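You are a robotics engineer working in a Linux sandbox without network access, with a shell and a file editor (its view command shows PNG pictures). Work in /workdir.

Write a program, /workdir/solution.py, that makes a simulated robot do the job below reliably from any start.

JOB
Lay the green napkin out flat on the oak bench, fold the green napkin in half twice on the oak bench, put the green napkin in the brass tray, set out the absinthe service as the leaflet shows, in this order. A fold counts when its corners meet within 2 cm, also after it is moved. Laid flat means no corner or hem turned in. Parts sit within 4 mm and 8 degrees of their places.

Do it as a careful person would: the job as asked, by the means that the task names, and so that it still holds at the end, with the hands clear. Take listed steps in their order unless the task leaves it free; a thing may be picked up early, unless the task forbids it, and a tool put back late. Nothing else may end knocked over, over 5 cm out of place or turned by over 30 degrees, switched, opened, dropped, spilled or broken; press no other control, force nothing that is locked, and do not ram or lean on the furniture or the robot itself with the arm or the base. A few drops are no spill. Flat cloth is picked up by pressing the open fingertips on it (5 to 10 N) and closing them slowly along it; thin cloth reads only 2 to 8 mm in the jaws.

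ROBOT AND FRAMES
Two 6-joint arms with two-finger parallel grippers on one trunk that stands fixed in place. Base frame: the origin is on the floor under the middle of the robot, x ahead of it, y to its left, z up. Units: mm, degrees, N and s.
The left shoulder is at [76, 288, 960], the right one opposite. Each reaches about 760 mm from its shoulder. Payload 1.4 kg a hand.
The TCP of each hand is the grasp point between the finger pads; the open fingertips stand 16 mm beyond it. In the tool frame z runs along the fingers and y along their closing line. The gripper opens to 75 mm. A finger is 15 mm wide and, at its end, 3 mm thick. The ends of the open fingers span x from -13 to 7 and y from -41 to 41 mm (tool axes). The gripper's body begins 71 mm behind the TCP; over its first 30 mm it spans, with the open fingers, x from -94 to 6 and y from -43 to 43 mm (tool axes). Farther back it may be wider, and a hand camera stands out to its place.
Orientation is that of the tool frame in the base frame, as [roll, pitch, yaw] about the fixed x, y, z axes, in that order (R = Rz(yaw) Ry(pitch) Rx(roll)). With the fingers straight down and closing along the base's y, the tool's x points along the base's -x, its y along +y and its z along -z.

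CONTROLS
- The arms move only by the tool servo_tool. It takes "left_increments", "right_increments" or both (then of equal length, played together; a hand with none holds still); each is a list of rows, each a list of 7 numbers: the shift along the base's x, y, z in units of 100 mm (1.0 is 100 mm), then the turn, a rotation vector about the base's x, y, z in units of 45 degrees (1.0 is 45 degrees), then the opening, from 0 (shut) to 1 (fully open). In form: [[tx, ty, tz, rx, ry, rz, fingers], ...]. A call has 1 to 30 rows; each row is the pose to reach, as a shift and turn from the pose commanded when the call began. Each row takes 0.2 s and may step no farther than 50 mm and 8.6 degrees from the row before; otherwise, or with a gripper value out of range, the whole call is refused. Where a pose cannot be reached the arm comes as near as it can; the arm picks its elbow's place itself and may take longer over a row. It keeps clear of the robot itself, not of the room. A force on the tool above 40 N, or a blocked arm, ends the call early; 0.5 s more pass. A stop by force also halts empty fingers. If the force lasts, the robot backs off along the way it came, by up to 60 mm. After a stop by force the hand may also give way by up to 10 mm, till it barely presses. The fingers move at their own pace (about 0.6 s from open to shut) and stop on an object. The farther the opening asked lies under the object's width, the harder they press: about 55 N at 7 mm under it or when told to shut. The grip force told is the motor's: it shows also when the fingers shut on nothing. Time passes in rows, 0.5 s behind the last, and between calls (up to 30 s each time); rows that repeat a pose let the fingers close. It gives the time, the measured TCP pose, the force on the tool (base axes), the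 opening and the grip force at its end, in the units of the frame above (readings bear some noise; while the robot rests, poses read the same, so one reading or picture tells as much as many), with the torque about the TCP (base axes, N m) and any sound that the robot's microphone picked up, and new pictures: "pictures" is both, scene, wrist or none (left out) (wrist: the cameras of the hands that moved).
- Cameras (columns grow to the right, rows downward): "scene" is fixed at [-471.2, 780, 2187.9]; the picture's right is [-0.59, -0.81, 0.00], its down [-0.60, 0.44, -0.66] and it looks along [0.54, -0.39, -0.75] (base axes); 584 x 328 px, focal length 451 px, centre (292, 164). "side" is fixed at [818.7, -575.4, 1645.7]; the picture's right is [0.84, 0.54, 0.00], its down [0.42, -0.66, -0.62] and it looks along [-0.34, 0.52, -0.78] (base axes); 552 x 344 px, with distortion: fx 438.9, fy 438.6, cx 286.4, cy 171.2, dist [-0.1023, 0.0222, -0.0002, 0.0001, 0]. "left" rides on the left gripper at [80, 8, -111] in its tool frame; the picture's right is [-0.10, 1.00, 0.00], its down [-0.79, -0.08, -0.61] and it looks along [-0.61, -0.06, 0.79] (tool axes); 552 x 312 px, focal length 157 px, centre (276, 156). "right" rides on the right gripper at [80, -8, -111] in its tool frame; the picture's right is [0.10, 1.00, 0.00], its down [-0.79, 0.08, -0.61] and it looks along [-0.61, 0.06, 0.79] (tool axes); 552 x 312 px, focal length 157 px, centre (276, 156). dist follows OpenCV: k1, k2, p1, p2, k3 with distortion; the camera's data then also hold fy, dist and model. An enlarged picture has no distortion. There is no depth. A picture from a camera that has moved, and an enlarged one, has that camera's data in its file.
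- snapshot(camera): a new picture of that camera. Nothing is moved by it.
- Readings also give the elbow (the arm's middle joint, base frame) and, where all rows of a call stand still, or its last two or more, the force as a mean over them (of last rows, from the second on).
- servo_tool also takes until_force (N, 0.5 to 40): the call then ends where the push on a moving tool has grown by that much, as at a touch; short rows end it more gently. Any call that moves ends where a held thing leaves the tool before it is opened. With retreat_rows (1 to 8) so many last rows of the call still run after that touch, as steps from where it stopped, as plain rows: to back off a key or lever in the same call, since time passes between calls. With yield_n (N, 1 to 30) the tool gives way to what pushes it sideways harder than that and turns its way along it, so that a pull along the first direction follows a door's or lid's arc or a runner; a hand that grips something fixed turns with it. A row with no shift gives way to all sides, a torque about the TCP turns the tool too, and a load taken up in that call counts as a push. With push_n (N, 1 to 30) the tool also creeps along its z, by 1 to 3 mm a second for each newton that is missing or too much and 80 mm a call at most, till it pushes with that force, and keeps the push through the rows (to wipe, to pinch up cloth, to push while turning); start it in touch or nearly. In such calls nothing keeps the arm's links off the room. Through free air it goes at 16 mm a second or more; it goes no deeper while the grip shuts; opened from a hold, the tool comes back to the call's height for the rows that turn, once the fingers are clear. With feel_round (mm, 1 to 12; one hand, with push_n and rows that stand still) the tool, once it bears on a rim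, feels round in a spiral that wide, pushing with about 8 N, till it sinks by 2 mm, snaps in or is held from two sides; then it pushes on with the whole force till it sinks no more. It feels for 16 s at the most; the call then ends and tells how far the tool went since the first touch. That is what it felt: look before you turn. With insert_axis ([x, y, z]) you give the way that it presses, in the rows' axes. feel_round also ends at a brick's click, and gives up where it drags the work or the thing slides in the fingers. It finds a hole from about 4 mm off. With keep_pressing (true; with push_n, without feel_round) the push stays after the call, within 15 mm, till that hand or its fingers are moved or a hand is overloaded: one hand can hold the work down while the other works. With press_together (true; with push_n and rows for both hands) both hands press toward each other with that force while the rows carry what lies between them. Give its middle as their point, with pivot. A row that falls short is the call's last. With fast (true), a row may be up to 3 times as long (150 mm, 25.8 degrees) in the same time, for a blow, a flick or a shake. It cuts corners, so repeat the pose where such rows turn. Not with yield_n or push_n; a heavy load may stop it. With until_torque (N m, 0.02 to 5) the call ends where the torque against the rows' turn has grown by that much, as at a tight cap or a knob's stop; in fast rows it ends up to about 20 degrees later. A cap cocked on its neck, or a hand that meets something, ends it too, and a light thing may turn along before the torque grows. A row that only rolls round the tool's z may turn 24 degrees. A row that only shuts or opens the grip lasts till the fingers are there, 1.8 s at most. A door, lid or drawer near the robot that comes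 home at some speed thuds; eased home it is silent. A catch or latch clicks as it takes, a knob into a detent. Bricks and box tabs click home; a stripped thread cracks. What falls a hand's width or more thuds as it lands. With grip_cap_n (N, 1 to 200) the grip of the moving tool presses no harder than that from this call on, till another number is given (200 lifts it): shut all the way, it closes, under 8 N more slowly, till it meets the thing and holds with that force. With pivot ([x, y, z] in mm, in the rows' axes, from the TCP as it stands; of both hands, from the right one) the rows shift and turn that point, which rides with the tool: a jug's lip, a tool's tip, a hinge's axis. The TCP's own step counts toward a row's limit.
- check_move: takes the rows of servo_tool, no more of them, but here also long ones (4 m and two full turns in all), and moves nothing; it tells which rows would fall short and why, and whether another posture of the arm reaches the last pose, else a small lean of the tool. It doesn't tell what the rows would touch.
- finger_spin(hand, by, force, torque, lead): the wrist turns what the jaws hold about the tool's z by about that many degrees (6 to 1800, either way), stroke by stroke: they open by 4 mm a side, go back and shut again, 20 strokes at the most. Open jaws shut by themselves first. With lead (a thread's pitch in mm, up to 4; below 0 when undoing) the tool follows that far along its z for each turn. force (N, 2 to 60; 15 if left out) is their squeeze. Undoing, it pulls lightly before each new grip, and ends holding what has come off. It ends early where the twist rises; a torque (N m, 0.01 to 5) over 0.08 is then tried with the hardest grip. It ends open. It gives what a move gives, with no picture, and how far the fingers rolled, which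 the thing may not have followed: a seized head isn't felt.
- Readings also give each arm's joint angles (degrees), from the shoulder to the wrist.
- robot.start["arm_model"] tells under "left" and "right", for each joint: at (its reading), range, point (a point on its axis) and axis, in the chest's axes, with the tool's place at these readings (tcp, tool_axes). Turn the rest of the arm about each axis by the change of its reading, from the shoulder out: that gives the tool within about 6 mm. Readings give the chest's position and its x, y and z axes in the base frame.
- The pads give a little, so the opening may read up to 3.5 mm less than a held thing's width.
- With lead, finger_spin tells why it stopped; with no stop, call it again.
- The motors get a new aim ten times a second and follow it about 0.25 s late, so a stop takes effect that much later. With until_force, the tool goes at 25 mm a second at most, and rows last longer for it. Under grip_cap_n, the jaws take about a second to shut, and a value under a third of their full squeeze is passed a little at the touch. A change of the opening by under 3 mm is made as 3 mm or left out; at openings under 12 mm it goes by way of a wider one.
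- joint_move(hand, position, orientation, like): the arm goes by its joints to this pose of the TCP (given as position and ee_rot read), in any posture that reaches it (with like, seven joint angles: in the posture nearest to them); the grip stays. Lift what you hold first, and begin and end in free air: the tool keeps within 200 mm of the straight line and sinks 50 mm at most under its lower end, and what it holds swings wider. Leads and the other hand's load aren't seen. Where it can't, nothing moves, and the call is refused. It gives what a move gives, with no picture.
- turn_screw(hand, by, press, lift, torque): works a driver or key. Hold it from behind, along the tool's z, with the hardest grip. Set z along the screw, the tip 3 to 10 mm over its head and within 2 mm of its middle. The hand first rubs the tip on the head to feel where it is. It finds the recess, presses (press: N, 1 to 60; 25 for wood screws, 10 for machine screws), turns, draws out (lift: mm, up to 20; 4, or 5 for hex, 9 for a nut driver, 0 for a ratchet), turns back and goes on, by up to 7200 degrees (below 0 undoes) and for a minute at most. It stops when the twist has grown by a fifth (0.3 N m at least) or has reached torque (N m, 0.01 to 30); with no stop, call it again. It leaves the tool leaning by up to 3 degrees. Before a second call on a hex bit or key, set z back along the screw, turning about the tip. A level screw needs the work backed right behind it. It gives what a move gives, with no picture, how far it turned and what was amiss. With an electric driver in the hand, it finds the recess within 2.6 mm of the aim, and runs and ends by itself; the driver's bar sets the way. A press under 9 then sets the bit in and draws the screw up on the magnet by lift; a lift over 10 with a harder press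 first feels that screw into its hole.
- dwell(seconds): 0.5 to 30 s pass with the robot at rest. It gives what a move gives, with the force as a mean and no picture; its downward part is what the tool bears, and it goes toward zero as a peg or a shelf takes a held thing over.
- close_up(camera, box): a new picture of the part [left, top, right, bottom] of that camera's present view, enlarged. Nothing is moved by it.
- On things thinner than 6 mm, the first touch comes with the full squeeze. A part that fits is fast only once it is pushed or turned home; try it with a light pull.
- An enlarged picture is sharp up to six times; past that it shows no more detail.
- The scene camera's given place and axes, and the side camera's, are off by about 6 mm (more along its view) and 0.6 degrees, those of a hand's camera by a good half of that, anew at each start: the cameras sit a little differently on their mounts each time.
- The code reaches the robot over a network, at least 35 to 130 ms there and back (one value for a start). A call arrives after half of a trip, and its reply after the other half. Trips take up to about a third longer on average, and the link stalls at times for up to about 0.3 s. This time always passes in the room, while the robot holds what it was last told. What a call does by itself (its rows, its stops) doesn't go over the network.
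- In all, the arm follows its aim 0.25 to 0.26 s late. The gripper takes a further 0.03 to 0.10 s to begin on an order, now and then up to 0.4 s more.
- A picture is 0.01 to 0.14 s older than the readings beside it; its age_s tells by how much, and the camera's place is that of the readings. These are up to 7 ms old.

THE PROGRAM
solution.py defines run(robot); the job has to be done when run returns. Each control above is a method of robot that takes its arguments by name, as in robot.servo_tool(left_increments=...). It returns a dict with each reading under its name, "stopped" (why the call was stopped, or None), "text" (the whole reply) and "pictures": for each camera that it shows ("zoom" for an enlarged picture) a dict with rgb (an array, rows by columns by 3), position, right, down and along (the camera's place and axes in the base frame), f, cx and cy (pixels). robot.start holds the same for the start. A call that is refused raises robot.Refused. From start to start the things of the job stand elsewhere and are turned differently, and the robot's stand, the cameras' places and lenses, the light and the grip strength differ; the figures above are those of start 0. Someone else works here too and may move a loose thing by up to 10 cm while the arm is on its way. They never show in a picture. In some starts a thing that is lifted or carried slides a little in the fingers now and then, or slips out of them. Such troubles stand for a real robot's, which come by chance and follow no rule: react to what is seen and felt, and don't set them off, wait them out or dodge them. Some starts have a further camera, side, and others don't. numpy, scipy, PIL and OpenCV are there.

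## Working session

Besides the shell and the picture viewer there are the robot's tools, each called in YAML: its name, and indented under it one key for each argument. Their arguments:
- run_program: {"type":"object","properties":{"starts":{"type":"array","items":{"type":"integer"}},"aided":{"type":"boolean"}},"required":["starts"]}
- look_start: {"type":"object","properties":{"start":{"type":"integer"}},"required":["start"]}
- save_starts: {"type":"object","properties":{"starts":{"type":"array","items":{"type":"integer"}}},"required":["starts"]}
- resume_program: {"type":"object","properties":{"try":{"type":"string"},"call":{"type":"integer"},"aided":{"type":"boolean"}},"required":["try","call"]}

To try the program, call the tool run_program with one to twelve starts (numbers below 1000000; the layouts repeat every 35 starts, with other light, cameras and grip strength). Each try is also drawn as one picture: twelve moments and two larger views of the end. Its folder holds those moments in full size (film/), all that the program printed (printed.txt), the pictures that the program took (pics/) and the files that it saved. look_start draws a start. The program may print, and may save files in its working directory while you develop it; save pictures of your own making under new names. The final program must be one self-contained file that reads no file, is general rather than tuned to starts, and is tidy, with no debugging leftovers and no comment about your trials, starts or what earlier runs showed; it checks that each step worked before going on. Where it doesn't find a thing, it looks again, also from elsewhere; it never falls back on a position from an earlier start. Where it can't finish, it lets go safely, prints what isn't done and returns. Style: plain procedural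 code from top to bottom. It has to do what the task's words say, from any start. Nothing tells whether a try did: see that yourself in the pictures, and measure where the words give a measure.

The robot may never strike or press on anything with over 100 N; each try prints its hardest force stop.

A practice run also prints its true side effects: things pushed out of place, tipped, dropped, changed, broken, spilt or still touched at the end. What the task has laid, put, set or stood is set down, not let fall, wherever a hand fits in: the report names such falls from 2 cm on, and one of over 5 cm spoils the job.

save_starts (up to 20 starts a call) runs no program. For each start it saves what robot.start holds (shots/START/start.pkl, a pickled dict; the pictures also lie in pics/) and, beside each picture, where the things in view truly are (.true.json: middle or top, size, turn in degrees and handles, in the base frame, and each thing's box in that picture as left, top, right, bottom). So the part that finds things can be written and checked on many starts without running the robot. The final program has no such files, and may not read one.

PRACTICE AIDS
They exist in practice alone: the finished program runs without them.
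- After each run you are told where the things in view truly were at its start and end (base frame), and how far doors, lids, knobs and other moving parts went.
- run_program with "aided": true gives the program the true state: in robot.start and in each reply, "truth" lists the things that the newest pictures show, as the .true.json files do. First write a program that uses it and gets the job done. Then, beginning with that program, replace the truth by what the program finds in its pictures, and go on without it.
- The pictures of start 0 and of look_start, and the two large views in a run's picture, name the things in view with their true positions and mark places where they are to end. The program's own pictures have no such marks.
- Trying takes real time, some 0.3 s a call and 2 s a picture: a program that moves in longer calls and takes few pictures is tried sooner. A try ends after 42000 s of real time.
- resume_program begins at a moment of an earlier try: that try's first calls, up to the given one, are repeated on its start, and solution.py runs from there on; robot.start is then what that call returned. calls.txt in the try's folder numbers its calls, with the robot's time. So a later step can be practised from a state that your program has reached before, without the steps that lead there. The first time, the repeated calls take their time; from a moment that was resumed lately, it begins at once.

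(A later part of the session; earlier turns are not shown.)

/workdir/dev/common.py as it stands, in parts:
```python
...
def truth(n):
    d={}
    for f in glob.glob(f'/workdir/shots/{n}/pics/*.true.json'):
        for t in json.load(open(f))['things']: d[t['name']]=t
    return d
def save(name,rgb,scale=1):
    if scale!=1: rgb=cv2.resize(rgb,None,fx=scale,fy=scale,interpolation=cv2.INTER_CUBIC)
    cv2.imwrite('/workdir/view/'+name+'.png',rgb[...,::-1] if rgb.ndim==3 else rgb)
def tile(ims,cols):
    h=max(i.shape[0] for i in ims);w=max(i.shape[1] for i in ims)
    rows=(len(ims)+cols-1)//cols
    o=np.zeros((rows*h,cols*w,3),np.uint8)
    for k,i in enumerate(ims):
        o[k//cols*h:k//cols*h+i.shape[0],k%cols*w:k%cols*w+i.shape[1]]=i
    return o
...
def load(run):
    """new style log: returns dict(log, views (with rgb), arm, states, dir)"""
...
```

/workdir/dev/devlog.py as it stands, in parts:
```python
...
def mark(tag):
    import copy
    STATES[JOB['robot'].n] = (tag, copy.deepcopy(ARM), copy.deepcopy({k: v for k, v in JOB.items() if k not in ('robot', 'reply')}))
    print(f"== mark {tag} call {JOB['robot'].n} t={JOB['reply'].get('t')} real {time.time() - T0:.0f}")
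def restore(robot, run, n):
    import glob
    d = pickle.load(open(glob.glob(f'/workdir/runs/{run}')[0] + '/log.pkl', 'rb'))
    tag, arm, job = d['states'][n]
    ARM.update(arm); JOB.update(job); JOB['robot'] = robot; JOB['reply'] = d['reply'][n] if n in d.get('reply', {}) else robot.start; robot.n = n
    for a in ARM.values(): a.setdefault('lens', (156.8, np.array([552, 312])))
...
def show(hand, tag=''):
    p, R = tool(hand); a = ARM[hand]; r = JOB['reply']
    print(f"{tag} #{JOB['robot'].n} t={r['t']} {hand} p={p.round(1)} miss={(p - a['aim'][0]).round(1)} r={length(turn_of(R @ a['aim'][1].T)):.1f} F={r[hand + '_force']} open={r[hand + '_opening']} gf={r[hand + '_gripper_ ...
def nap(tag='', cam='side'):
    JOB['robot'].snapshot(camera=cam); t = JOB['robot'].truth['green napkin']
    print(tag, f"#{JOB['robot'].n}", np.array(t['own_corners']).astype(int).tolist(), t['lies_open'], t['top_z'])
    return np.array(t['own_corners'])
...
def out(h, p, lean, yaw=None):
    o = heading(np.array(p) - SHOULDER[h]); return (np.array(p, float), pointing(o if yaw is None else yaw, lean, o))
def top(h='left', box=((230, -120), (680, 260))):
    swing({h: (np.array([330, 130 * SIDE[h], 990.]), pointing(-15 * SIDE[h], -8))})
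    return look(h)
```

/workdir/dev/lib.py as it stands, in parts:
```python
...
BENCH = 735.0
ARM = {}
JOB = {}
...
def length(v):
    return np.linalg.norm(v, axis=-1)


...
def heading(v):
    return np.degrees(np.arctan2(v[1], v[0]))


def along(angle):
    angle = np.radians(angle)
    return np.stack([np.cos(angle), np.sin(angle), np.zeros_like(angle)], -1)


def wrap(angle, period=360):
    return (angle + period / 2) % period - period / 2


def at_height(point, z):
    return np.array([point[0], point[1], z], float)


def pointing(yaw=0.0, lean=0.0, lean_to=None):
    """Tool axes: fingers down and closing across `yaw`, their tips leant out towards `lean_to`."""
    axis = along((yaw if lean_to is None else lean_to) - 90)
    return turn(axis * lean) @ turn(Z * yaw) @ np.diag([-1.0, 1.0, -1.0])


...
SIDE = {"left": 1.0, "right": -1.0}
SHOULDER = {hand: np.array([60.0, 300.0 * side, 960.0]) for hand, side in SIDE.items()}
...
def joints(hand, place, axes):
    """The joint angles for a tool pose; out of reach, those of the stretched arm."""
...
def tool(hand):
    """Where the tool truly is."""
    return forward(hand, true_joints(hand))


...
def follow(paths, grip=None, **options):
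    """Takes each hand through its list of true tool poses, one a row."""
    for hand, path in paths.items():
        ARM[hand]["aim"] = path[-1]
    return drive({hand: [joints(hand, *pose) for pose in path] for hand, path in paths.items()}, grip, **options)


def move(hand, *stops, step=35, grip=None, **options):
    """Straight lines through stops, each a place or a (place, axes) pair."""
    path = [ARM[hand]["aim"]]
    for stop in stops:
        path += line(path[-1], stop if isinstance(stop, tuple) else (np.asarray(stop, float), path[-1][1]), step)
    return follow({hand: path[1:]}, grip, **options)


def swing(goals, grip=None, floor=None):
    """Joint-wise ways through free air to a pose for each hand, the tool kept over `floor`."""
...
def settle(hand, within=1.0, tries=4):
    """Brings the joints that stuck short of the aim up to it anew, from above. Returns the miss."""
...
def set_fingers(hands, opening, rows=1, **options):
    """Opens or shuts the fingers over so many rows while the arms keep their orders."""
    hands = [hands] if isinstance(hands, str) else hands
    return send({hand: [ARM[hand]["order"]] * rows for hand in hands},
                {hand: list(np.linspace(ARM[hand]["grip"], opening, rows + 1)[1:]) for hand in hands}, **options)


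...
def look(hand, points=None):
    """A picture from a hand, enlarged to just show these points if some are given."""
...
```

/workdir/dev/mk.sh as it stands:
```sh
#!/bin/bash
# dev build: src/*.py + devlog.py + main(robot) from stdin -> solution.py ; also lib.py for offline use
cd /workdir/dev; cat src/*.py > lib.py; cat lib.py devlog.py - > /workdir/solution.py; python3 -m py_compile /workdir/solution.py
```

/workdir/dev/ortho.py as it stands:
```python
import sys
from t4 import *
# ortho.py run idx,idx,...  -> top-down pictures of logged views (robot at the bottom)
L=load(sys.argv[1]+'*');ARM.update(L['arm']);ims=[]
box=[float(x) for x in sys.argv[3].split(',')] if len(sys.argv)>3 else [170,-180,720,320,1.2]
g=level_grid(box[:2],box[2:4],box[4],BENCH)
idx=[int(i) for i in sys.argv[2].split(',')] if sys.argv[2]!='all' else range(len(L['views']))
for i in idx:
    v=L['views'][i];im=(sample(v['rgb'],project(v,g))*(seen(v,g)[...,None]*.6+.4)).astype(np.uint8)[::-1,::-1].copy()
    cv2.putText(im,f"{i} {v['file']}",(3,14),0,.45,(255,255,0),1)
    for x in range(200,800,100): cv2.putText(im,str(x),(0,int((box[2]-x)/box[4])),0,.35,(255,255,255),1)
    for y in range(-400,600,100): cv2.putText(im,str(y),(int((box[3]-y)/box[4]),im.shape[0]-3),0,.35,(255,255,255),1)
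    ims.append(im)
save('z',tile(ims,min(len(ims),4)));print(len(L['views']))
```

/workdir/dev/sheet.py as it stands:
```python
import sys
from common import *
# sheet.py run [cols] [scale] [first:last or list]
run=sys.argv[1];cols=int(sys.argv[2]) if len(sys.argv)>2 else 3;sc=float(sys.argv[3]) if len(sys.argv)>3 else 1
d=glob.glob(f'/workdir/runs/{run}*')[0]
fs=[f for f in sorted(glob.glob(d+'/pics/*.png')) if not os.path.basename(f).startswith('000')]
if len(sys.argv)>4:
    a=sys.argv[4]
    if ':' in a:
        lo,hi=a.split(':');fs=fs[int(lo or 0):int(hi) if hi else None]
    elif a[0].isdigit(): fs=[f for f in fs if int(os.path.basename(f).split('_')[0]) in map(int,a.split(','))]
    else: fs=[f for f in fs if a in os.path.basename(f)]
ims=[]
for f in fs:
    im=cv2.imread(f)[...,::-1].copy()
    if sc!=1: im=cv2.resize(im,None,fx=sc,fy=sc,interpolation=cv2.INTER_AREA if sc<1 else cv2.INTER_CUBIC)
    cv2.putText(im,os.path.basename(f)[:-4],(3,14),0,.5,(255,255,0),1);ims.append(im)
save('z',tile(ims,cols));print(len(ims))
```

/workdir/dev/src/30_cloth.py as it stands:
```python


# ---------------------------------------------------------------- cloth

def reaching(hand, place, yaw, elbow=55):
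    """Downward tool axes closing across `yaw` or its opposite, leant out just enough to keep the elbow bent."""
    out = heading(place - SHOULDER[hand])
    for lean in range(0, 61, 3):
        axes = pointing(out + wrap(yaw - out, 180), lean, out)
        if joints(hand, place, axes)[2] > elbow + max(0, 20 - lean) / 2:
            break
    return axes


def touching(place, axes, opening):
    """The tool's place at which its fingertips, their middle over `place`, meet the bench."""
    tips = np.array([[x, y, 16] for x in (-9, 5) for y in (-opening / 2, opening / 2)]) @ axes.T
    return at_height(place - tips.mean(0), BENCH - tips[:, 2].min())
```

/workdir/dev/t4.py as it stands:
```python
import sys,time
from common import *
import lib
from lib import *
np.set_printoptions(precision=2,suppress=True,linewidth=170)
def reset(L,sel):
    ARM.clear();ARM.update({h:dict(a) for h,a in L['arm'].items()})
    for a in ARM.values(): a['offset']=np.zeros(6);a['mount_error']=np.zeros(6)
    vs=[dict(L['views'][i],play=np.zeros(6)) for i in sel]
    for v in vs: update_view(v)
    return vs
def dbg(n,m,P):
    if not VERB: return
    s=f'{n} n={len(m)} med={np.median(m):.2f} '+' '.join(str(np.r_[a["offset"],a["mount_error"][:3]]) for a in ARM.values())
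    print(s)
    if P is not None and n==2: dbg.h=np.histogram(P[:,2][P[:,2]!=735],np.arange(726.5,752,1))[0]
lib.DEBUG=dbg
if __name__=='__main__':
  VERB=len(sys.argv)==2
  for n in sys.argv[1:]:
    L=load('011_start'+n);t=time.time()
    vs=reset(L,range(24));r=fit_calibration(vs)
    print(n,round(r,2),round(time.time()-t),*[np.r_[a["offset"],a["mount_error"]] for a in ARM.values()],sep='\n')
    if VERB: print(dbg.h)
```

resume_program:
  try: "019_start0"
  call: 58
  aided: true

```text
start 0: the program ran to its end; ended at 149 s after 18 calls; force stops 0; side effects: guest napkin is still touched; picture: runs/020_start0/film.png
truly, at the start (base frame, mm): green napkin middle [499.0, 104.0, 758.0], its own corners [[436.0, 115.0, 736.0], [488.0, -4.0, 736.0], [492.0, 109.0, 806.0], [510.0, 226.0, 736.0]], 18% lying open; oak bench top [587.0, 220.0, 735.0], turned -90.0 degrees; linen tray top [439.0, 413.0, 739.0], turned -93.0 degrees; walnut serving plank middle [515.0, -259.0, 766.0], turned -91.0 degrees; reservoir glass middle [247.0, -173.0, 789.0], turned 176.0 degrees; small carafe middle [411.0, -188.0, 800.0], turned -63.0 degrees; absinthe miniature middle [394.0, -285.0, 784.0], turned -148.0 degrees; dripper bowl middle [282.0, -248.0, 756.0], turned -173.0 degrees; absinthe sugar cube middle [304.0, -149.0, 752.0], turned -151.0 degrees; carafe stopper middle [294.0, -391.0, 759.0], turned 71.0 degrees; stirrer middle [369.0, -371.0, 803.0], turned -91.0 degrees; absinthe board middle [401.0, -258.0, 753.0], turned -91.0 degrees; brass tray middle [439.0, 413.0, 746.0], turned -93.0 degrees
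truly, at the end (base frame, mm): green napkin middle [457.0, 71.0, 756.0], its own corners [[336.0, 52.0, 752.0], [431.0, 106.0, 772.0], [407.0, 132.0, 736.0], [303.0, 60.0, 775.0]], 20% lying open; oak bench top [587.0, 220.0, 735.0], turned -90.0 degrees; linen tray top [439.0, 413.0, 739.0], turned -93.0 degrees; walnut serving plank middle [515.0, -259.0, 766.0], turned -91.0 degrees; reservoir glass middle [247.0, -173.0, 789.0], turned 176.0 degrees; small carafe middle [411.0, -188.0, 800.0], turned -63.0 degrees; absinthe miniature middle [394.0, -285.0, 784.0], turned -148.0 degrees; dripper bowl middle [282.0, -248.0, 756.0], turned -173.0 degrees; absinthe sugar cube middle [304.0, -149.0, 752.0], turned -151.0 degrees; carafe stopper middle [294.0, -391.0, 759.0], turned 71.0 degrees; stirrer middle [369.0, -371.0, 803.0], turned -91.0 degrees; absinthe board middle [401.0, -258.0, 753.0], turned -91.0 degrees; brass tray middle [439.0, 413.0, 746.0], turned -93.0 degrees
touch #62 t=135.1 left p=[342.6  76.1 753.9] miss=[-0.4  1.1  1.9] r=0.4 F=[1.0, 0.3, 2.6] open=60.1 gf=0.1
pressed #63 t=136.8 left p=[342.7  74.8 752.2] miss=[-0.3 -0.2  1.2] r=0.2 F=[0.8, 1.8, 11.9] open=59.8 gf=0.0
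 #65 [[346, 12, 736], [437, 97, 756], [421, 133, 736], [309, 30, 750]] 0.25 771.0
closing #66 t=139.8 left p=[342.6  70.1 751.6] miss=[-0.4 -4.9  0.6] r=1.3 F=[0.0, 0.4, 10.2] open=38.9 gf=0.7
closing #68 t=142.2 left p=[342.7  67.9 751.6] miss=[-0.3 -7.1  0.6] r=1.8 F=[0.0, -0.4, 10.0] open=18.9 gf=1.1
!! call 70 stopped in row 4 (left hand): the held thing left the tool; the commanded pose is now the measured one []
closing #70 t=144.6 left p=[342.7  67.  752.6] miss=[-0.1  0.6 -0.5] r=0.2 F=[0.5, 0.5, 6.3] open=4.4 gf=0.0
 #72 [[347, 27, 736], [432, 97, 756], [415, 130, 736], [311, 32, 745]] 0.22 771.0
up #74 t=148.5 left p=[343.3  76.8 806.5] miss=[ 0.3  1.8 -4.5] r=0.9 F=[0.3, 0.1, -1.3] open=1.8 gf=55.3
 #76 [[336, 52, 752], [431, 107, 772], [407, 132, 736], [303, 60, 775]] 0.2 815.0
```

```bash
cd /workdir/dev && python3 sheet.py 020 3 0.8 left && python3 - <<'E'
from common import *
L=load('020_start0')
for k,(n,kw,r,p) in enumerate(L['log']):
    if r.get('stopped'): print(r['text'])
E
```

```text
6
t: 144.6
left_position: [342.8, 54.5, 752.8]
left_ee_rot: [-177.2, 0.5, -175.1]
left_force: [0.5, 0.5, 6.3]
left_mean force: [0.13, -0.11, 10.07]
left_ft_torque: [-0.04, -0.09, 0.02]
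left_opening: 4.4
left_gripper_force: 0.0
left_joint angles: [35.8, 43.3, 0.0, 99.5, 35.0, 88.2, 40.7]
left_elbow: [222.8, 181.9, 1152.0]
right_position: [294.5, -332.1, 948.2]
right_ee_rot: [178.2, -1.2, 168.9]
right_force: [0.4, -0.5, -0.5]
right_mean force: [1.77, -0.14, 0.29]
right_ft_torque: [0.0, -0.01, -0.02]
right_opening: 49.5
right_gripper_force: 0.0
right_joint angles: [-9.4, 3.4, 0.0, 108.6, 69.1, 88.1, 1.7]
right_elbow: [95.0, -306.0, 1224.0]
left joints allow a turn about the tool's z of: [160.0, -70.0]
chest position: [-0.0, 0.0, 960.2]
chest axes: [[1.0, 0.0, 0.0001], [0.0, 1.0, 0.0], [-0.0001, 0.0, 1.0]]
stopped in row 4 (left hand): the held thing left the tool; the commanded pose is now the measured one
```

View /workdir/view/z.png

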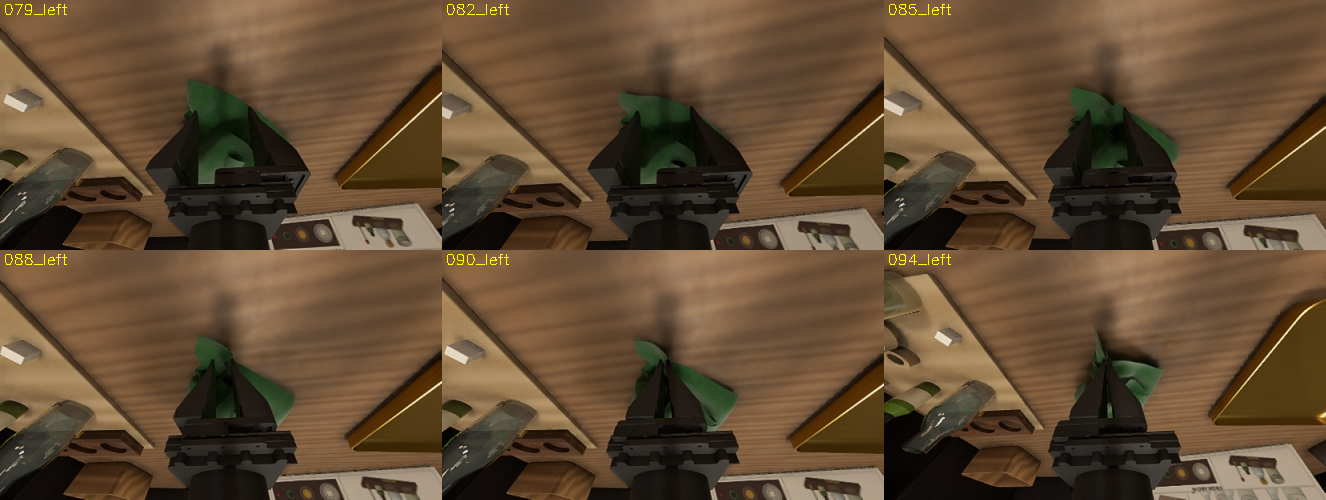

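```bash
cd /workdir/dev && cat > t10.py <<'E'
from t4 import *
ims=[]
for n in range(35):
    t=truth(n);im=np.full((230,260,3),40,np.uint8)
    f=lambda p:(int((750-p[1])/5),int((1150-p[0])/5)-30)
    def rect(c,s,yaw,col):
        a=along(yaw)[:2]*s[0]/2;b=along(yaw+90)[:2]*s[1]/2;c=np.array(c[:2])
        cv2.fillConvexPoly(im,np.array([f(c+a+b),f(c+a-b),f(c-a-b),f(c-a+b)]),col)
    for k,col in(('oak bench',(150,110,70)),('absinthe board',(230,200,150)),('brass tray',(200,170,30)),('walnut serving plank',(90,50,30))):
        v=t[k];rect(v.get('centre',v.get('top')),v['size'],v['yaw'],col)
    for k,v in t.items():
        if k in('oak bench','absinthe board','brass tray','walnut serving plank','linen tray'):continue
        if k=='green napkin': cv2.fillConvexPoly(im,np.array([f(c) for c in v['corners']]),(30,130,50))
        else: cv2.circle(im,f(v['centre']),int(max(v['size'][:2])/10),(200,0,0) if v['foot_top_z'][0]<740 else (0,0,200),-1)
    for s in(300,-300): cv2.circle(im,f((60,s)),int(600/5),(255,255,255),1)
    cv2.rectangle(im,f((300,-65)),f((590,225)),(0,255,255),1)
    cv2.putText(im,str(n),(3,14),0,.5,(255,255,0),1);ims.append(im[20:185,10:])
save('z',tile(ims,7))
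E
python3 t10.py
```

```text
Traceback (most recent call last):
  File "/workdir/dev/t10.py", line 10, in <module>
    v=t[k];rect(v.get('centre',v.get('top')),v['size'],v['yaw'],col)
      ~^^^
KeyError: 'brass tray'
```

View /workdir/view/z.png

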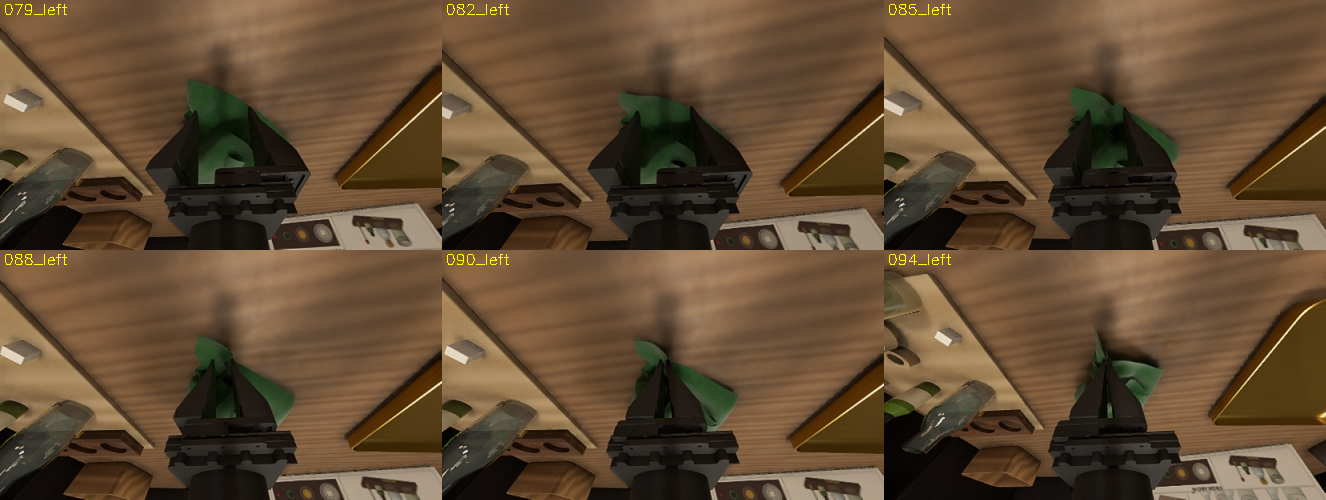

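```bash
cd /workdir/dev && sed -i "s/v=t\[k\];rect/v=t.get(k,t.get('linen tray'));v and rect/" t10.py && python3 t10.py && echo ok
```

```text
ok
```

View /workdir/view/z.png

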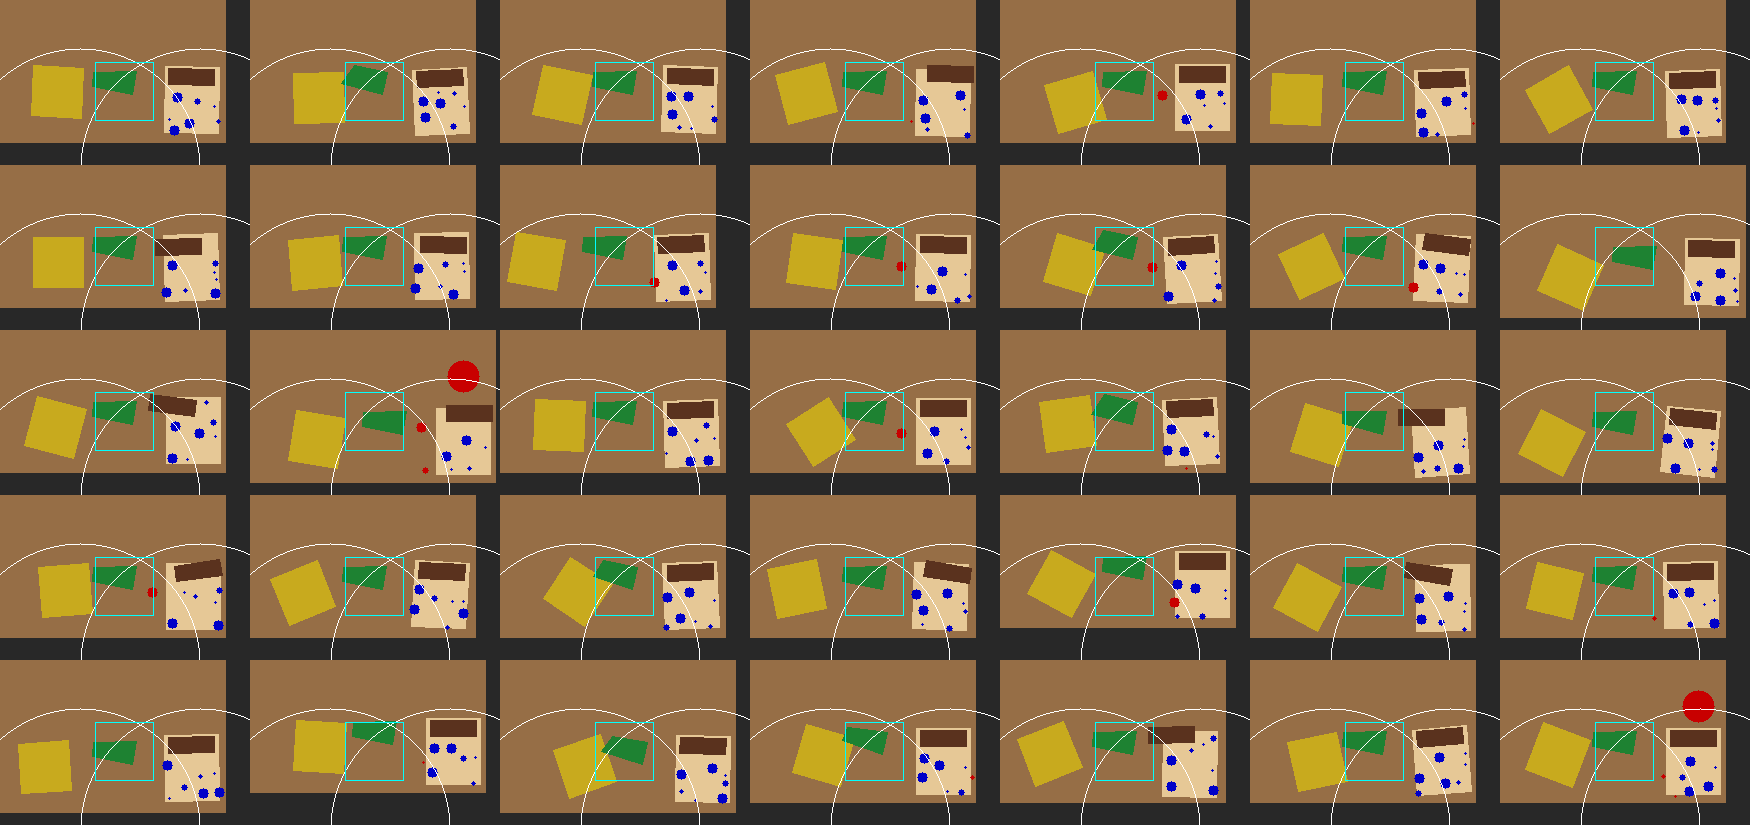

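```bash
cd /workdir/dev && ./mk.sh <<'E'
def main(robot):
    restore(robot,'019_start0',58)
    h='left'
    for box in ([[290,-20,735],[440,200,735]],[[290,0,735],[370,80,735]],[[400,50,735],[600,180,735]]):
        look(h,np.array(box,float))
    swing({h:out(h,[380,60,870],0,-10)})
    look(h)
    for box in ([[290,0,735],[370,80,735]],[[380,60,735],[460,160,735]]):
        look(h,np.array(box,float))
E
```

```text
(no output)
```

resume_program:
  try: "019_start0"
  call: 58

```text
start 0: the program ran to its end; ended at 131 s after 7 calls; force stops 0; side effects: none; picture: runs/021_start0/film.png
truly, at the start (base frame, mm): green napkin middle [499.0, 104.0, 758.0], its own corners [[436.0, 115.0, 736.0], [488.0, -4.0, 736.0], [492.0, 109.0, 806.0], [510.0, 226.0, 736.0]], 18% lying open; oak bench top [587.0, 220.0, 735.0], turned -90.0 degrees; linen tray top [439.0, 413.0, 739.0], turned -93.0 degrees; walnut serving plank middle [515.0, -259.0, 766.0], turned -91.0 degrees; reservoir glass middle [247.0, -173.0, 789.0], turned 176.0 degrees; small carafe middle [411.0, -188.0, 800.0], turned -63.0 degrees; absinthe miniature middle [394.0, -285.0, 784.0], turned -148.0 degrees; dripper bowl middle [282.0, -248.0, 756.0], turned -173.0 degrees; absinthe sugar cube middle [304.0, -149.0, 752.0], turned -151.0 degrees; carafe stopper middle [294.0, -391.0, 759.0], turned 71.0 degrees; stirrer middle [369.0, -371.0, 803.0], turned -91.0 degrees; absinthe board middle [401.0, -258.0, 753.0], turned -91.0 degrees; brass tray middle [439.0, 413.0, 746.0], turned -93.0 degrees
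truly, at the end (base frame, mm): green napkin middle [469.0, 68.0, 747.0], its own corners [[344.0, 17.0, 737.0], [437.0, 95.0, 759.0], [421.0, 133.0, 736.0], [305.0, 39.0, 736.0]], 24% lying open; oak bench top [587.0, 220.0, 735.0], turned -90.0 degrees; linen tray top [439.0, 413.0, 739.0], turned -93.0 degrees; walnut serving plank middle [515.0, -259.0, 766.0], turned -91.0 degrees; reservoir glass middle [247.0, -173.0, 789.0], turned 176.0 degrees; small carafe middle [411.0, -188.0, 800.0], turned -63.0 degrees; absinthe miniature middle [394.0, -285.0, 784.0], turned -148.0 degrees; dripper bowl middle [282.0, -248.0, 756.0], turned -173.0 degrees; absinthe sugar cube middle [304.0, -149.0, 752.0], turned -151.0 degrees; carafe stopper middle [294.0, -391.0, 759.0], turned 71.0 degrees; stirrer middle [369.0, -371.0, 803.0], turned -91.0 degrees; absinthe board middle [401.0, -258.0, 753.0], turned -91.0 degrees; brass tray middle [439.0, 413.0, 746.0], turned -93.0 degrees
```

```bash
cd /workdir/dev && python3 sheet.py 021 3 0.8
```

```text
7
```

View /workdir/view/z.png

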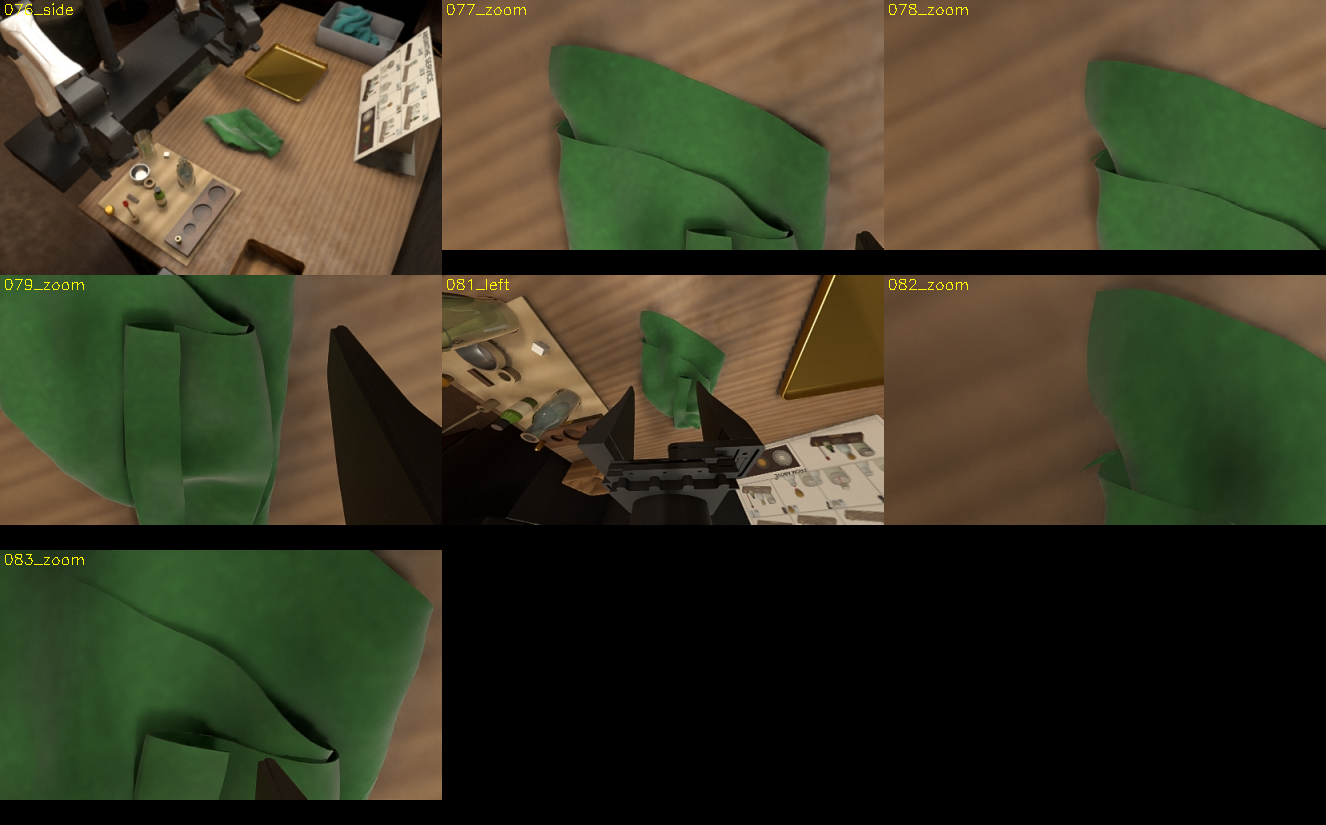

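```bash
cd /workdir/dev && cat >> src/30_cloth.py <<'E'


def pinch(hand, place, axes, width=55, force=6):
    down = touching(place, axes, width)
    swing({hand: (down + 90 * Z, axes)}, grip=width)
    move(hand, down + 15 * Z)
    settle(hand, 2)
    move(hand, down + Z, step=5, free=False)
    move(hand, down, push=-force * Z, free=False)
    show(hand, 'pressed'); look(hand, near(hand))
    for _ in range(3):
        if not set_fingers(hand, 0, rows=1 + int(ARM[hand]["opening"] / 6))["stopped"]:
            break
    show(hand, 'shut'); look(hand, near(hand))
    move(hand, down + 2 * Z, push=0 * Z, free=False)
    move(hand, down + 40 * Z, free=False)
    show(hand, 'up'); look(hand, near(hand))
E
cat >> devlog.py <<'E'
def near(h, r=55):
    p, R = tool(h); return p + np.array([[x, y, 20] for x in (-r * .7, r * .7) for y in (-r, r)]) @ R.T
E
./mk.sh <<'E'
def main(robot):
    restore(robot,'019_start0',58)
    h='left'; place=np.array([305,39,735.])+along(18)*12
    axes=reaching(h,place,18+90)
    pinch(h,place,axes,50); nap()
    mark('corner')
    swing({h:out(h,[250,60,1170],60)}); nap(); show(h)
    mark('hang')
    move(h,out(h,[250,60,1120],50),out(h,[430,70,900],30),out(h,[620,80,775],35),step=25)
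    nap(); top('right'); mark('dragged')
E
```

```text
(no output)
```

resume_program:
  try: "019_start0"
  call: 58
  aided: true

```text
start 0: the program ran to its end; ended at 170 s after 18 calls; force stops 0; side effects: guest napkin is still touched; picture: runs/022_start0/film.png
truly, at the start (base frame, mm): green napkin middle [499.0, 104.0, 758.0], its own corners [[436.0, 115.0, 736.0], [488.0, -4.0, 736.0], [492.0, 109.0, 806.0], [510.0, 226.0, 736.0]], 18% lying open; oak bench top [587.0, 220.0, 735.0], turned -90.0 degrees; linen tray top [439.0, 413.0, 739.0], turned -93.0 degrees; walnut serving plank middle [515.0, -259.0, 766.0], turned -91.0 degrees; reservoir glass middle [247.0, -173.0, 789.0], turned 176.0 degrees; small carafe middle [411.0, -188.0, 800.0], turned -63.0 degrees; absinthe miniature middle [394.0, -285.0, 784.0], turned -148.0 degrees; dripper bowl middle [282.0, -248.0, 756.0], turned -173.0 degrees; absinthe sugar cube middle [304.0, -149.0, 752.0], turned -151.0 degrees; carafe stopper middle [294.0, -391.0, 759.0], turned 71.0 degrees; stirrer middle [369.0, -371.0, 803.0], turned -91.0 degrees; absinthe board middle [401.0, -258.0, 753.0], turned -91.0 degrees; brass tray middle [439.0, 413.0, 746.0], turned -93.0 degrees
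truly, at the end (base frame, mm): green napkin middle [429.0, 43.0, 748.0], its own corners [[329.0, 50.0, 748.0], [361.0, -12.0, 736.0], [321.0, 17.0, 741.0], [625.0, 67.0, 763.0]], 27% lying open; oak bench top [587.0, 220.0, 735.0], turned -90.0 degrees; linen tray top [439.0, 413.0, 739.0], turned -93.0 degrees; walnut serving plank middle [515.0, -259.0, 766.0], turned -91.0 degrees; reservoir glass middle [247.0, -173.0, 789.0], turned 176.0 degrees; small carafe middle [411.0, -188.0, 800.0], turned -63.0 degrees; absinthe miniature middle [394.0, -285.0, 784.0], turned -148.0 degrees; dripper bowl middle [282.0, -248.0, 756.0], turned -173.0 degrees; absinthe sugar cube middle [304.0, -149.0, 752.0], turned -151.0 degrees; carafe stopper middle [294.0, -391.0, 759.0], turned 71.0 degrees; stirrer middle [369.0, -371.0, 803.0], turned -91.0 degrees; absinthe board middle [401.0, -258.0, 753.0], turned -91.0 degrees; absinthe leaflet middle [847.0, 383.0, 868.0], turned -74.0 degrees; brass tray middle [439.0, 413.0, 746.0], turned -93.0 degrees; small wooden bin middle [753.0, -331.0, 772.0], turned -85.0 degrees
pressed #63 t=140.1 left p=[315.   46.6 751.7] miss=[-0.8  2.   0.7] r=0.7 F=[-0.7, 1.3, 8.4] open=49.5 gf=0.0
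shut #65 t=153.3 left p=[321.8  47.7 751.5] miss=[6.  3.1 0.5] r=1.5 F=[-0.4, 0.7, 12.2] open=6.8 gf=19.2
up #68 t=157.2 left p=[315.4  44.7 789.2] miss=[-0.4  0.1 -1.8] r=0.4 F=[-0.3, -0.1, -1.1] open=2.0 gf=55.0
 #70 [[323, 5, 742], [418, 93, 756], [405, 131, 736], [317, 42, 776]] 0.24 789.0
== mark corner call 70 t=157.2 real 98
 #72 [[220, 31, 864], [304, 0, 736], [269, 2, 821], [256, 45, 1159]] 0.12 1179.0
 #72 t=160.9 left p=[ 250.4   59.9 1168.9] miss=[ 0.4 -0.1 -1.1] r=0.5 F=[1.2, -0.1, 0.4] open=2.0 gf=55.0
== mark hang call 72 t=160.9 real 110
 #74 [[329, 50, 748], [361, -12, 736], [321, 17, 741], [625, 66, 763]] 0.27 784.0
== mark dragged call 76 t=170.1 real 139
```

```bash
cd /workdir/dev && python3 sheet.py 022 4 0.7 1:
```

```text
7
```

View /workdir/view/z.png

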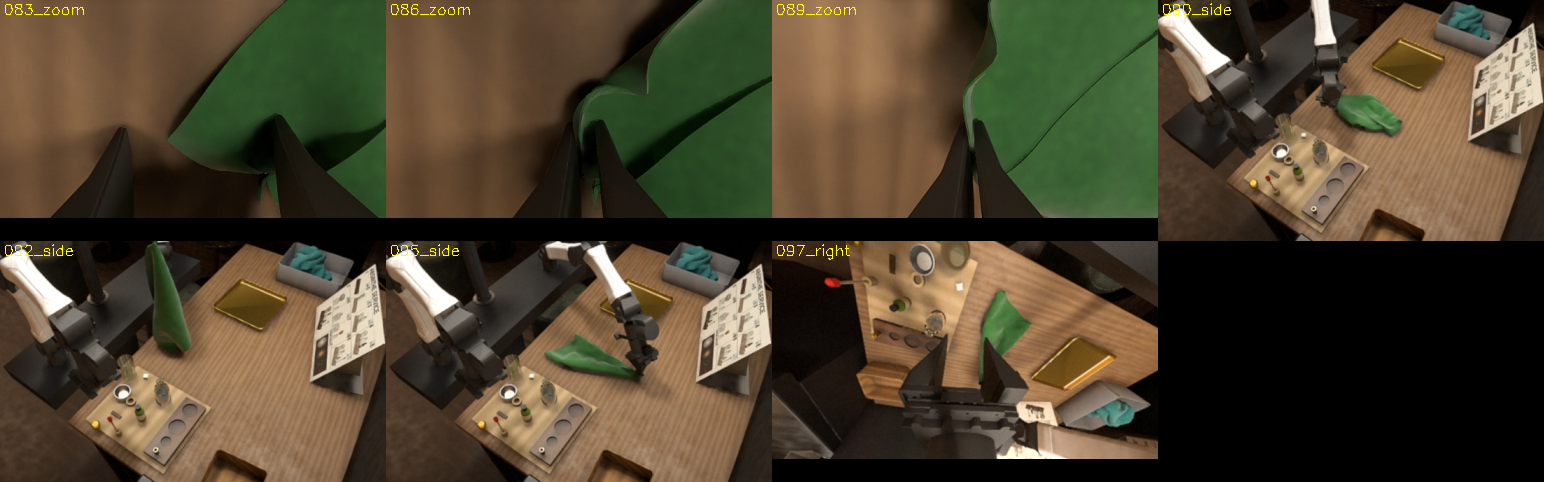

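```bash
cd /workdir/dev
python3 ortho.py 022 3 200,-120,680,220,0.8; python3 - <<'E'
import glob,json,numpy as np,pickle
best=np.zeros(6)
for f in glob.glob('/workdir/runs/0*/log.pkl'):
    try: L=pickle.load(open(f,'rb'))
    except Exception as e: continue
    if not isinstance(L,dict): continue
    for n,kw,r,p in L['log']:
        for t in r.get('truth',[]):
            if t['name']=='green napkin':
                c=np.array(t['own_corners']);d=[np.linalg.norm(c[i]-c[j]) for i,j in((0,1),(1,2),(2,3),(3,0),(0,2),(1,3))]
                best=np.maximum(best,d)
print(best)
E
python3 -c "import mujoco" 2>&1; python3 -c "import numba" 2>&1; which gcc cc
```

```text
4
[156.20819441 216.53175287 340.97213962 297.51806668 182.75940468
 428.08643987]
Traceback (most recent call last):
  File "<string>", line 1, in <module>
    import numba
ModuleNotFoundError: No module named 'numba'which: no gcc in (/usr/local/sbin:/usr/local/bin:/usr/sbin:/usr/bin:/sbin:/bin)
which: no cc in (/usr/local/sbin:/usr/local/bin:/usr/sbin:/usr/bin:/sbin:/bin)
```

View /workdir/view/z.png

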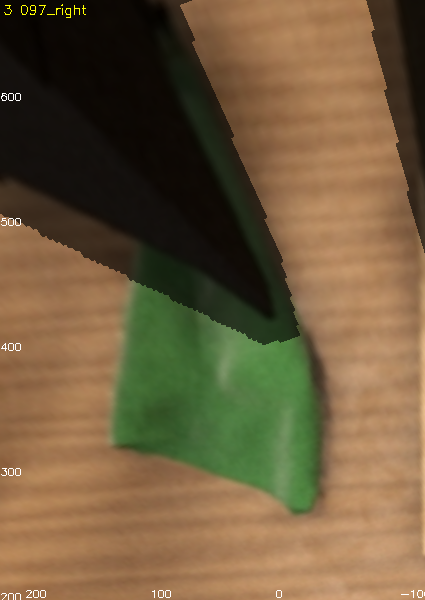

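```bash
cd /workdir/dev && cat > src/30_cloth.py <<'E'


# ---------------------------------------------------------------- cloth

def reaching(hand, place, yaw, elbow=55):
    """Downward tool axes that close across `yaw`, leant out just enough for an easy posture."""
    out = heading(place - SHOULDER[hand])
    for lean in range(0, 85, 2):
        axes = pointing(out + np.clip(wrap(yaw - out), -108, 108), lean, out)
        q = joints(hand, place, axes)
        if q[2] > elbow + max(0, 20 - lean) / 2 and q[3] < 80:
            break
    return axes


def either_way(hand, place, yaw):
    """Of this yaw and its opposite, the one that turns the wrist less."""
    out = heading(place - SHOULDER[hand])
    return out + wrap(yaw - out, 180)


def yaw_of(hand):
    place, axes = ARM[hand]["aim"]
    q = joints(hand, place, axes)
    return -SIDE[hand] * (q[0] - q[5])


def touching(place, axes, opening):
    """The tool's place at which its fingertips, their middle over `place`, meet the bench."""
    tips = np.array([[x, y, 16] for x in (-9, 5) for y in (-opening / 2, opening / 2)]) @ axes.T
    return at_height(place - tips.mean(0), BENCH - tips[:, 2].min())


def pinch(grips, width=55, force=6):
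    """Pinches up the cloth with one hand or both; a grip is a place and the heading of the closing line."""
    poses = {}
    for hand, (place, line) in grips.items():
        axes = reaching(hand, at_height(place, BENCH + 16), either_way(hand, place, line + 90))
        poses[hand] = touching(place, axes, width), axes

    def down_to(height, step=35, **options):
        return follow({hand: line_to(hand, (place + height * Z, axes), step) for hand, (place, axes) in poses.items()}, **options)

    swing({hand: (place + 100 * Z, axes) for hand, (place, axes) in poses.items()}, grip=width)
    down_to(15)
    down_to(1, 5, free=False)
    down_to(0, push=-force * Z, free=False)
    for hand in grips: show(hand, 'pressed'); look(hand, near(hand))
    for _ in range(3):
        if not set_fingers(list(grips), 0, rows=1 + int(max(ARM[hand]["opening"] for hand in grips) / 6))["stopped"]:
            break
    down_to(2, push=0 * Z, free=False)
    down_to(40, free=False)
    for hand in grips: show(hand, 'up'); look(hand, near(hand))


def line_to(hand, pose, step):
    return line(ARM[hand]["aim"], pose, step)


def carry(stops, step=30, **options):
    """Takes the hands together through stops, each giving every hand a place and a yaw."""
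    paths = {hand: [] for hand in stops[0]}
    last = {hand: np.r_[ARM[hand]["aim"][0], yaw_of(hand)] for hand in paths}
    for stop in stops:
        goal = {hand: np.r_[place, last[hand][3] if yaw is None else yaw] for hand, (place, yaw) in stop.items()}
        count = 1 + int(max(max(length((goal[hand] - last[hand])[:3]) / step, abs(goal[hand][3] - last[hand][3]) / 7) for hand in paths))
        for hand in paths:
            paths[hand] += [(row[:3], reaching(hand, row[:3], row[3])) for row in np.linspace(last[hand], goal[hand], count + 1)[1:]]
        last = goal
    return follow(paths, free=False, **options)


def pair(middle, span, yaws=(None, None), angle=90):
    """A stop for both hands, `span` apart on a line of this heading."""
    return {hand: (np.array(middle, float) + side * span / 2 * along(angle), yaw) for (hand, side), yaw in zip(SIDE.items(), yaws)}


def span():
    return length(tool("left")[0] - tool("right")[0])
E
./mk.sh <<'E'
def main(robot):
    restore(robot,'022_start0',76)
    print(yaw_of('left'), yaw_of('right'))
    pinch({'right':(np.array([322,138,735.])+along(-45)*15,-45)}); nap()
    mark('two')
    carry([{'left':([590,110,900],None),'right':([330,40,850],None)}, pair((420,80,1020),260,(-20,20))]); nap()
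    for s in range(290,500,30):
        carry([pair((420,80,1020),s)]); print(s, round(span()), JOB['reply']['left_force'], JOB['reply']['right_force'], ARM['left']['opening'], ARM['right']['opening'])
        if s-span()>25: break
    nap(); mark('taut')
E
```

```text
(no output)
```

resume_program:
  try: "022_start0"
  call: 76
  aided: true

```text
start 0: the program ran to its end; ended at 194 s after 20 calls; force stops 0; side effects: guest napkin is still touched; picture: runs/023_start0/film.png
truly, at the start (base frame, mm): green napkin middle [499.0, 104.0, 758.0], its own corners [[436.0, 115.0, 736.0], [488.0, -4.0, 736.0], [492.0, 109.0, 806.0], [510.0, 226.0, 736.0]], 18% lying open; oak bench top [587.0, 220.0, 735.0], turned -90.0 degrees; linen tray top [439.0, 413.0, 739.0], turned -93.0 degrees; walnut serving plank middle [515.0, -259.0, 766.0], turned -91.0 degrees; reservoir glass middle [247.0, -173.0, 789.0], turned 176.0 degrees; small carafe middle [411.0, -188.0, 800.0], turned -63.0 degrees; absinthe miniature middle [394.0, -285.0, 784.0], turned -148.0 degrees; dripper bowl middle [282.0, -248.0, 756.0], turned -173.0 degrees; absinthe sugar cube middle [304.0, -149.0, 752.0], turned -151.0 degrees; carafe stopper middle [294.0, -391.0, 759.0], turned 71.0 degrees; stirrer middle [369.0, -371.0, 803.0], turned -91.0 degrees; absinthe board middle [401.0, -258.0, 753.0], turned -91.0 degrees; brass tray middle [439.0, 413.0, 746.0], turned -93.0 degrees
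truly, at the end (base frame, mm): green napkin middle [413.0, 207.0, 807.0], its own corners [[383.0, 142.0, 752.0], [450.0, 145.0, 736.0], [408.0, 127.0, 742.0], [428.0, 305.0, 1004.0]], 20% lying open; oak bench top [587.0, 220.0, 735.0], turned -90.0 degrees; linen tray top [439.0, 413.0, 739.0], turned -93.0 degrees; walnut serving plank middle [515.0, -259.0, 766.0], turned -91.0 degrees; reservoir glass middle [247.0, -173.0, 789.0], turned 176.0 degrees; small carafe middle [411.0, -188.0, 800.0], turned -63.0 degrees; absinthe miniature middle [394.0, -285.0, 784.0], turned -148.0 degrees; dripper bowl middle [282.0, -248.0, 756.0], turned -173.0 degrees; absinthe sugar cube middle [304.0, -149.0, 752.0], turned -151.0 degrees; carafe stopper middle [294.0, -391.0, 759.0], turned 71.0 degrees; stirrer middle [369.0, -371.0, 803.0], turned -91.0 degrees; brass tray middle [439.0, 413.0, 746.0], turned -93.0 degrees; absinthe board middle [401.0, -258.0, 753.0], turned -91.0 degrees
-21.447736327105353 15.133076671974978
!! call 77 None ['right hand out of reach, approached as far as the arm can: row 6 (row 6: the arm would meet the other arm; short by 35.0 mm and 4.0 degrees)']
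!! call 78 None ['right hand out of reach, approached as far as the arm can: row 1 (row 1: the arm would meet the other arm; short by 43.0 mm and 3.0 degrees)']
!! call 79 None ['right hand out of reach, approached as far as the arm can: row 1 (row 1: the arm would meet the other arm; short by 19.0 mm and 1.0 degrees)']
!! call 80 None ['right hand out of reach, approached as far as the arm can: row 1 (row 1: the arm would meet the other arm; short by 46.0 mm and 2.0 degrees)']
pressed #80 t=174.3 right p=[353.8  26.  902.2] miss=[-0.  -0.2 -0.6] r=0.1 F=[-1.7, -1.8, -0.4] open=54.6 gf=0.1
!! call 83 None ['right hand out of reach, approached as far as the arm can: row 1 (row 1: the arm would meet the other arm; short by 42.0 mm and 2.0 degrees)']
!! call 84 None ['right hand out of reach, approached as far as the arm can: row 1 (row 1: the arm would meet the other arm; short by 41.0 mm and 3.0 degrees)']
up #84 t=179.3 right p=[354.3  25.6 902.3] miss=[0. 0. 0.] r=0.0 F=[-2.9, -2.4, -0.4] open=0.0 gf=40.4
 #86 [[330, 49, 748], [363, -13, 736], [322, 17, 741], [626, 71, 762]] 0.27 784.0
== mark two call 86 t=179.3 real 160
!! call 87 None ['left hand out of reach, approached as far as the arm can: row 1 (row 1: the arm would meet the other arm; short by 23.0 mm and 1.0 degrees)']
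 #88 [[332, 49, 748], [365, -13, 736], [324, 17, 741], [628, 74, 762]] 0.27 784.0
!! call 89 None ['left hand out of reach, approached as far as the arm can: row 1 (row 1: the arm would meet the other arm; short by 48.0 mm and 3.0 degrees)']
290 300 [-2.1, 0.4, 0.1] [2.5, 1.9, 1.5] 2.0 0.0
320 322 [3.0, -1.3, 0.2] [1.3, 0.3, 0.7] 2.0 0.0
350 352 [-2.9, -0.2, -1.2] [-2.6, -0.8, -1.4] 2.0 0.0
380 382 [1.4, -0.8, -0.3] [2.1, 0.7, 2.1] 2.0 0.0
410 410 [2.2, -1.0, 0.8] [0.0, 0.4, 0.0] 2.0 0.0
440 440 [1.7, -0.1, -0.4] [1.4, 1.1, 1.3] 2.0 0.0
470 470 [2.4, 0.2, 1.5] [-0.7, -0.6, -0.9] 2.0 0.0
 #96 [[383, 142, 752], [450, 145, 736], [408, 127, 742], [428, 305, 1004]] 0.2 1018.0
== mark taut call 96 t=194.2 real 202
```

```bash
cd /workdir/dev && python3 sheet.py 023 3 0.8 1:
```

```text
5
```

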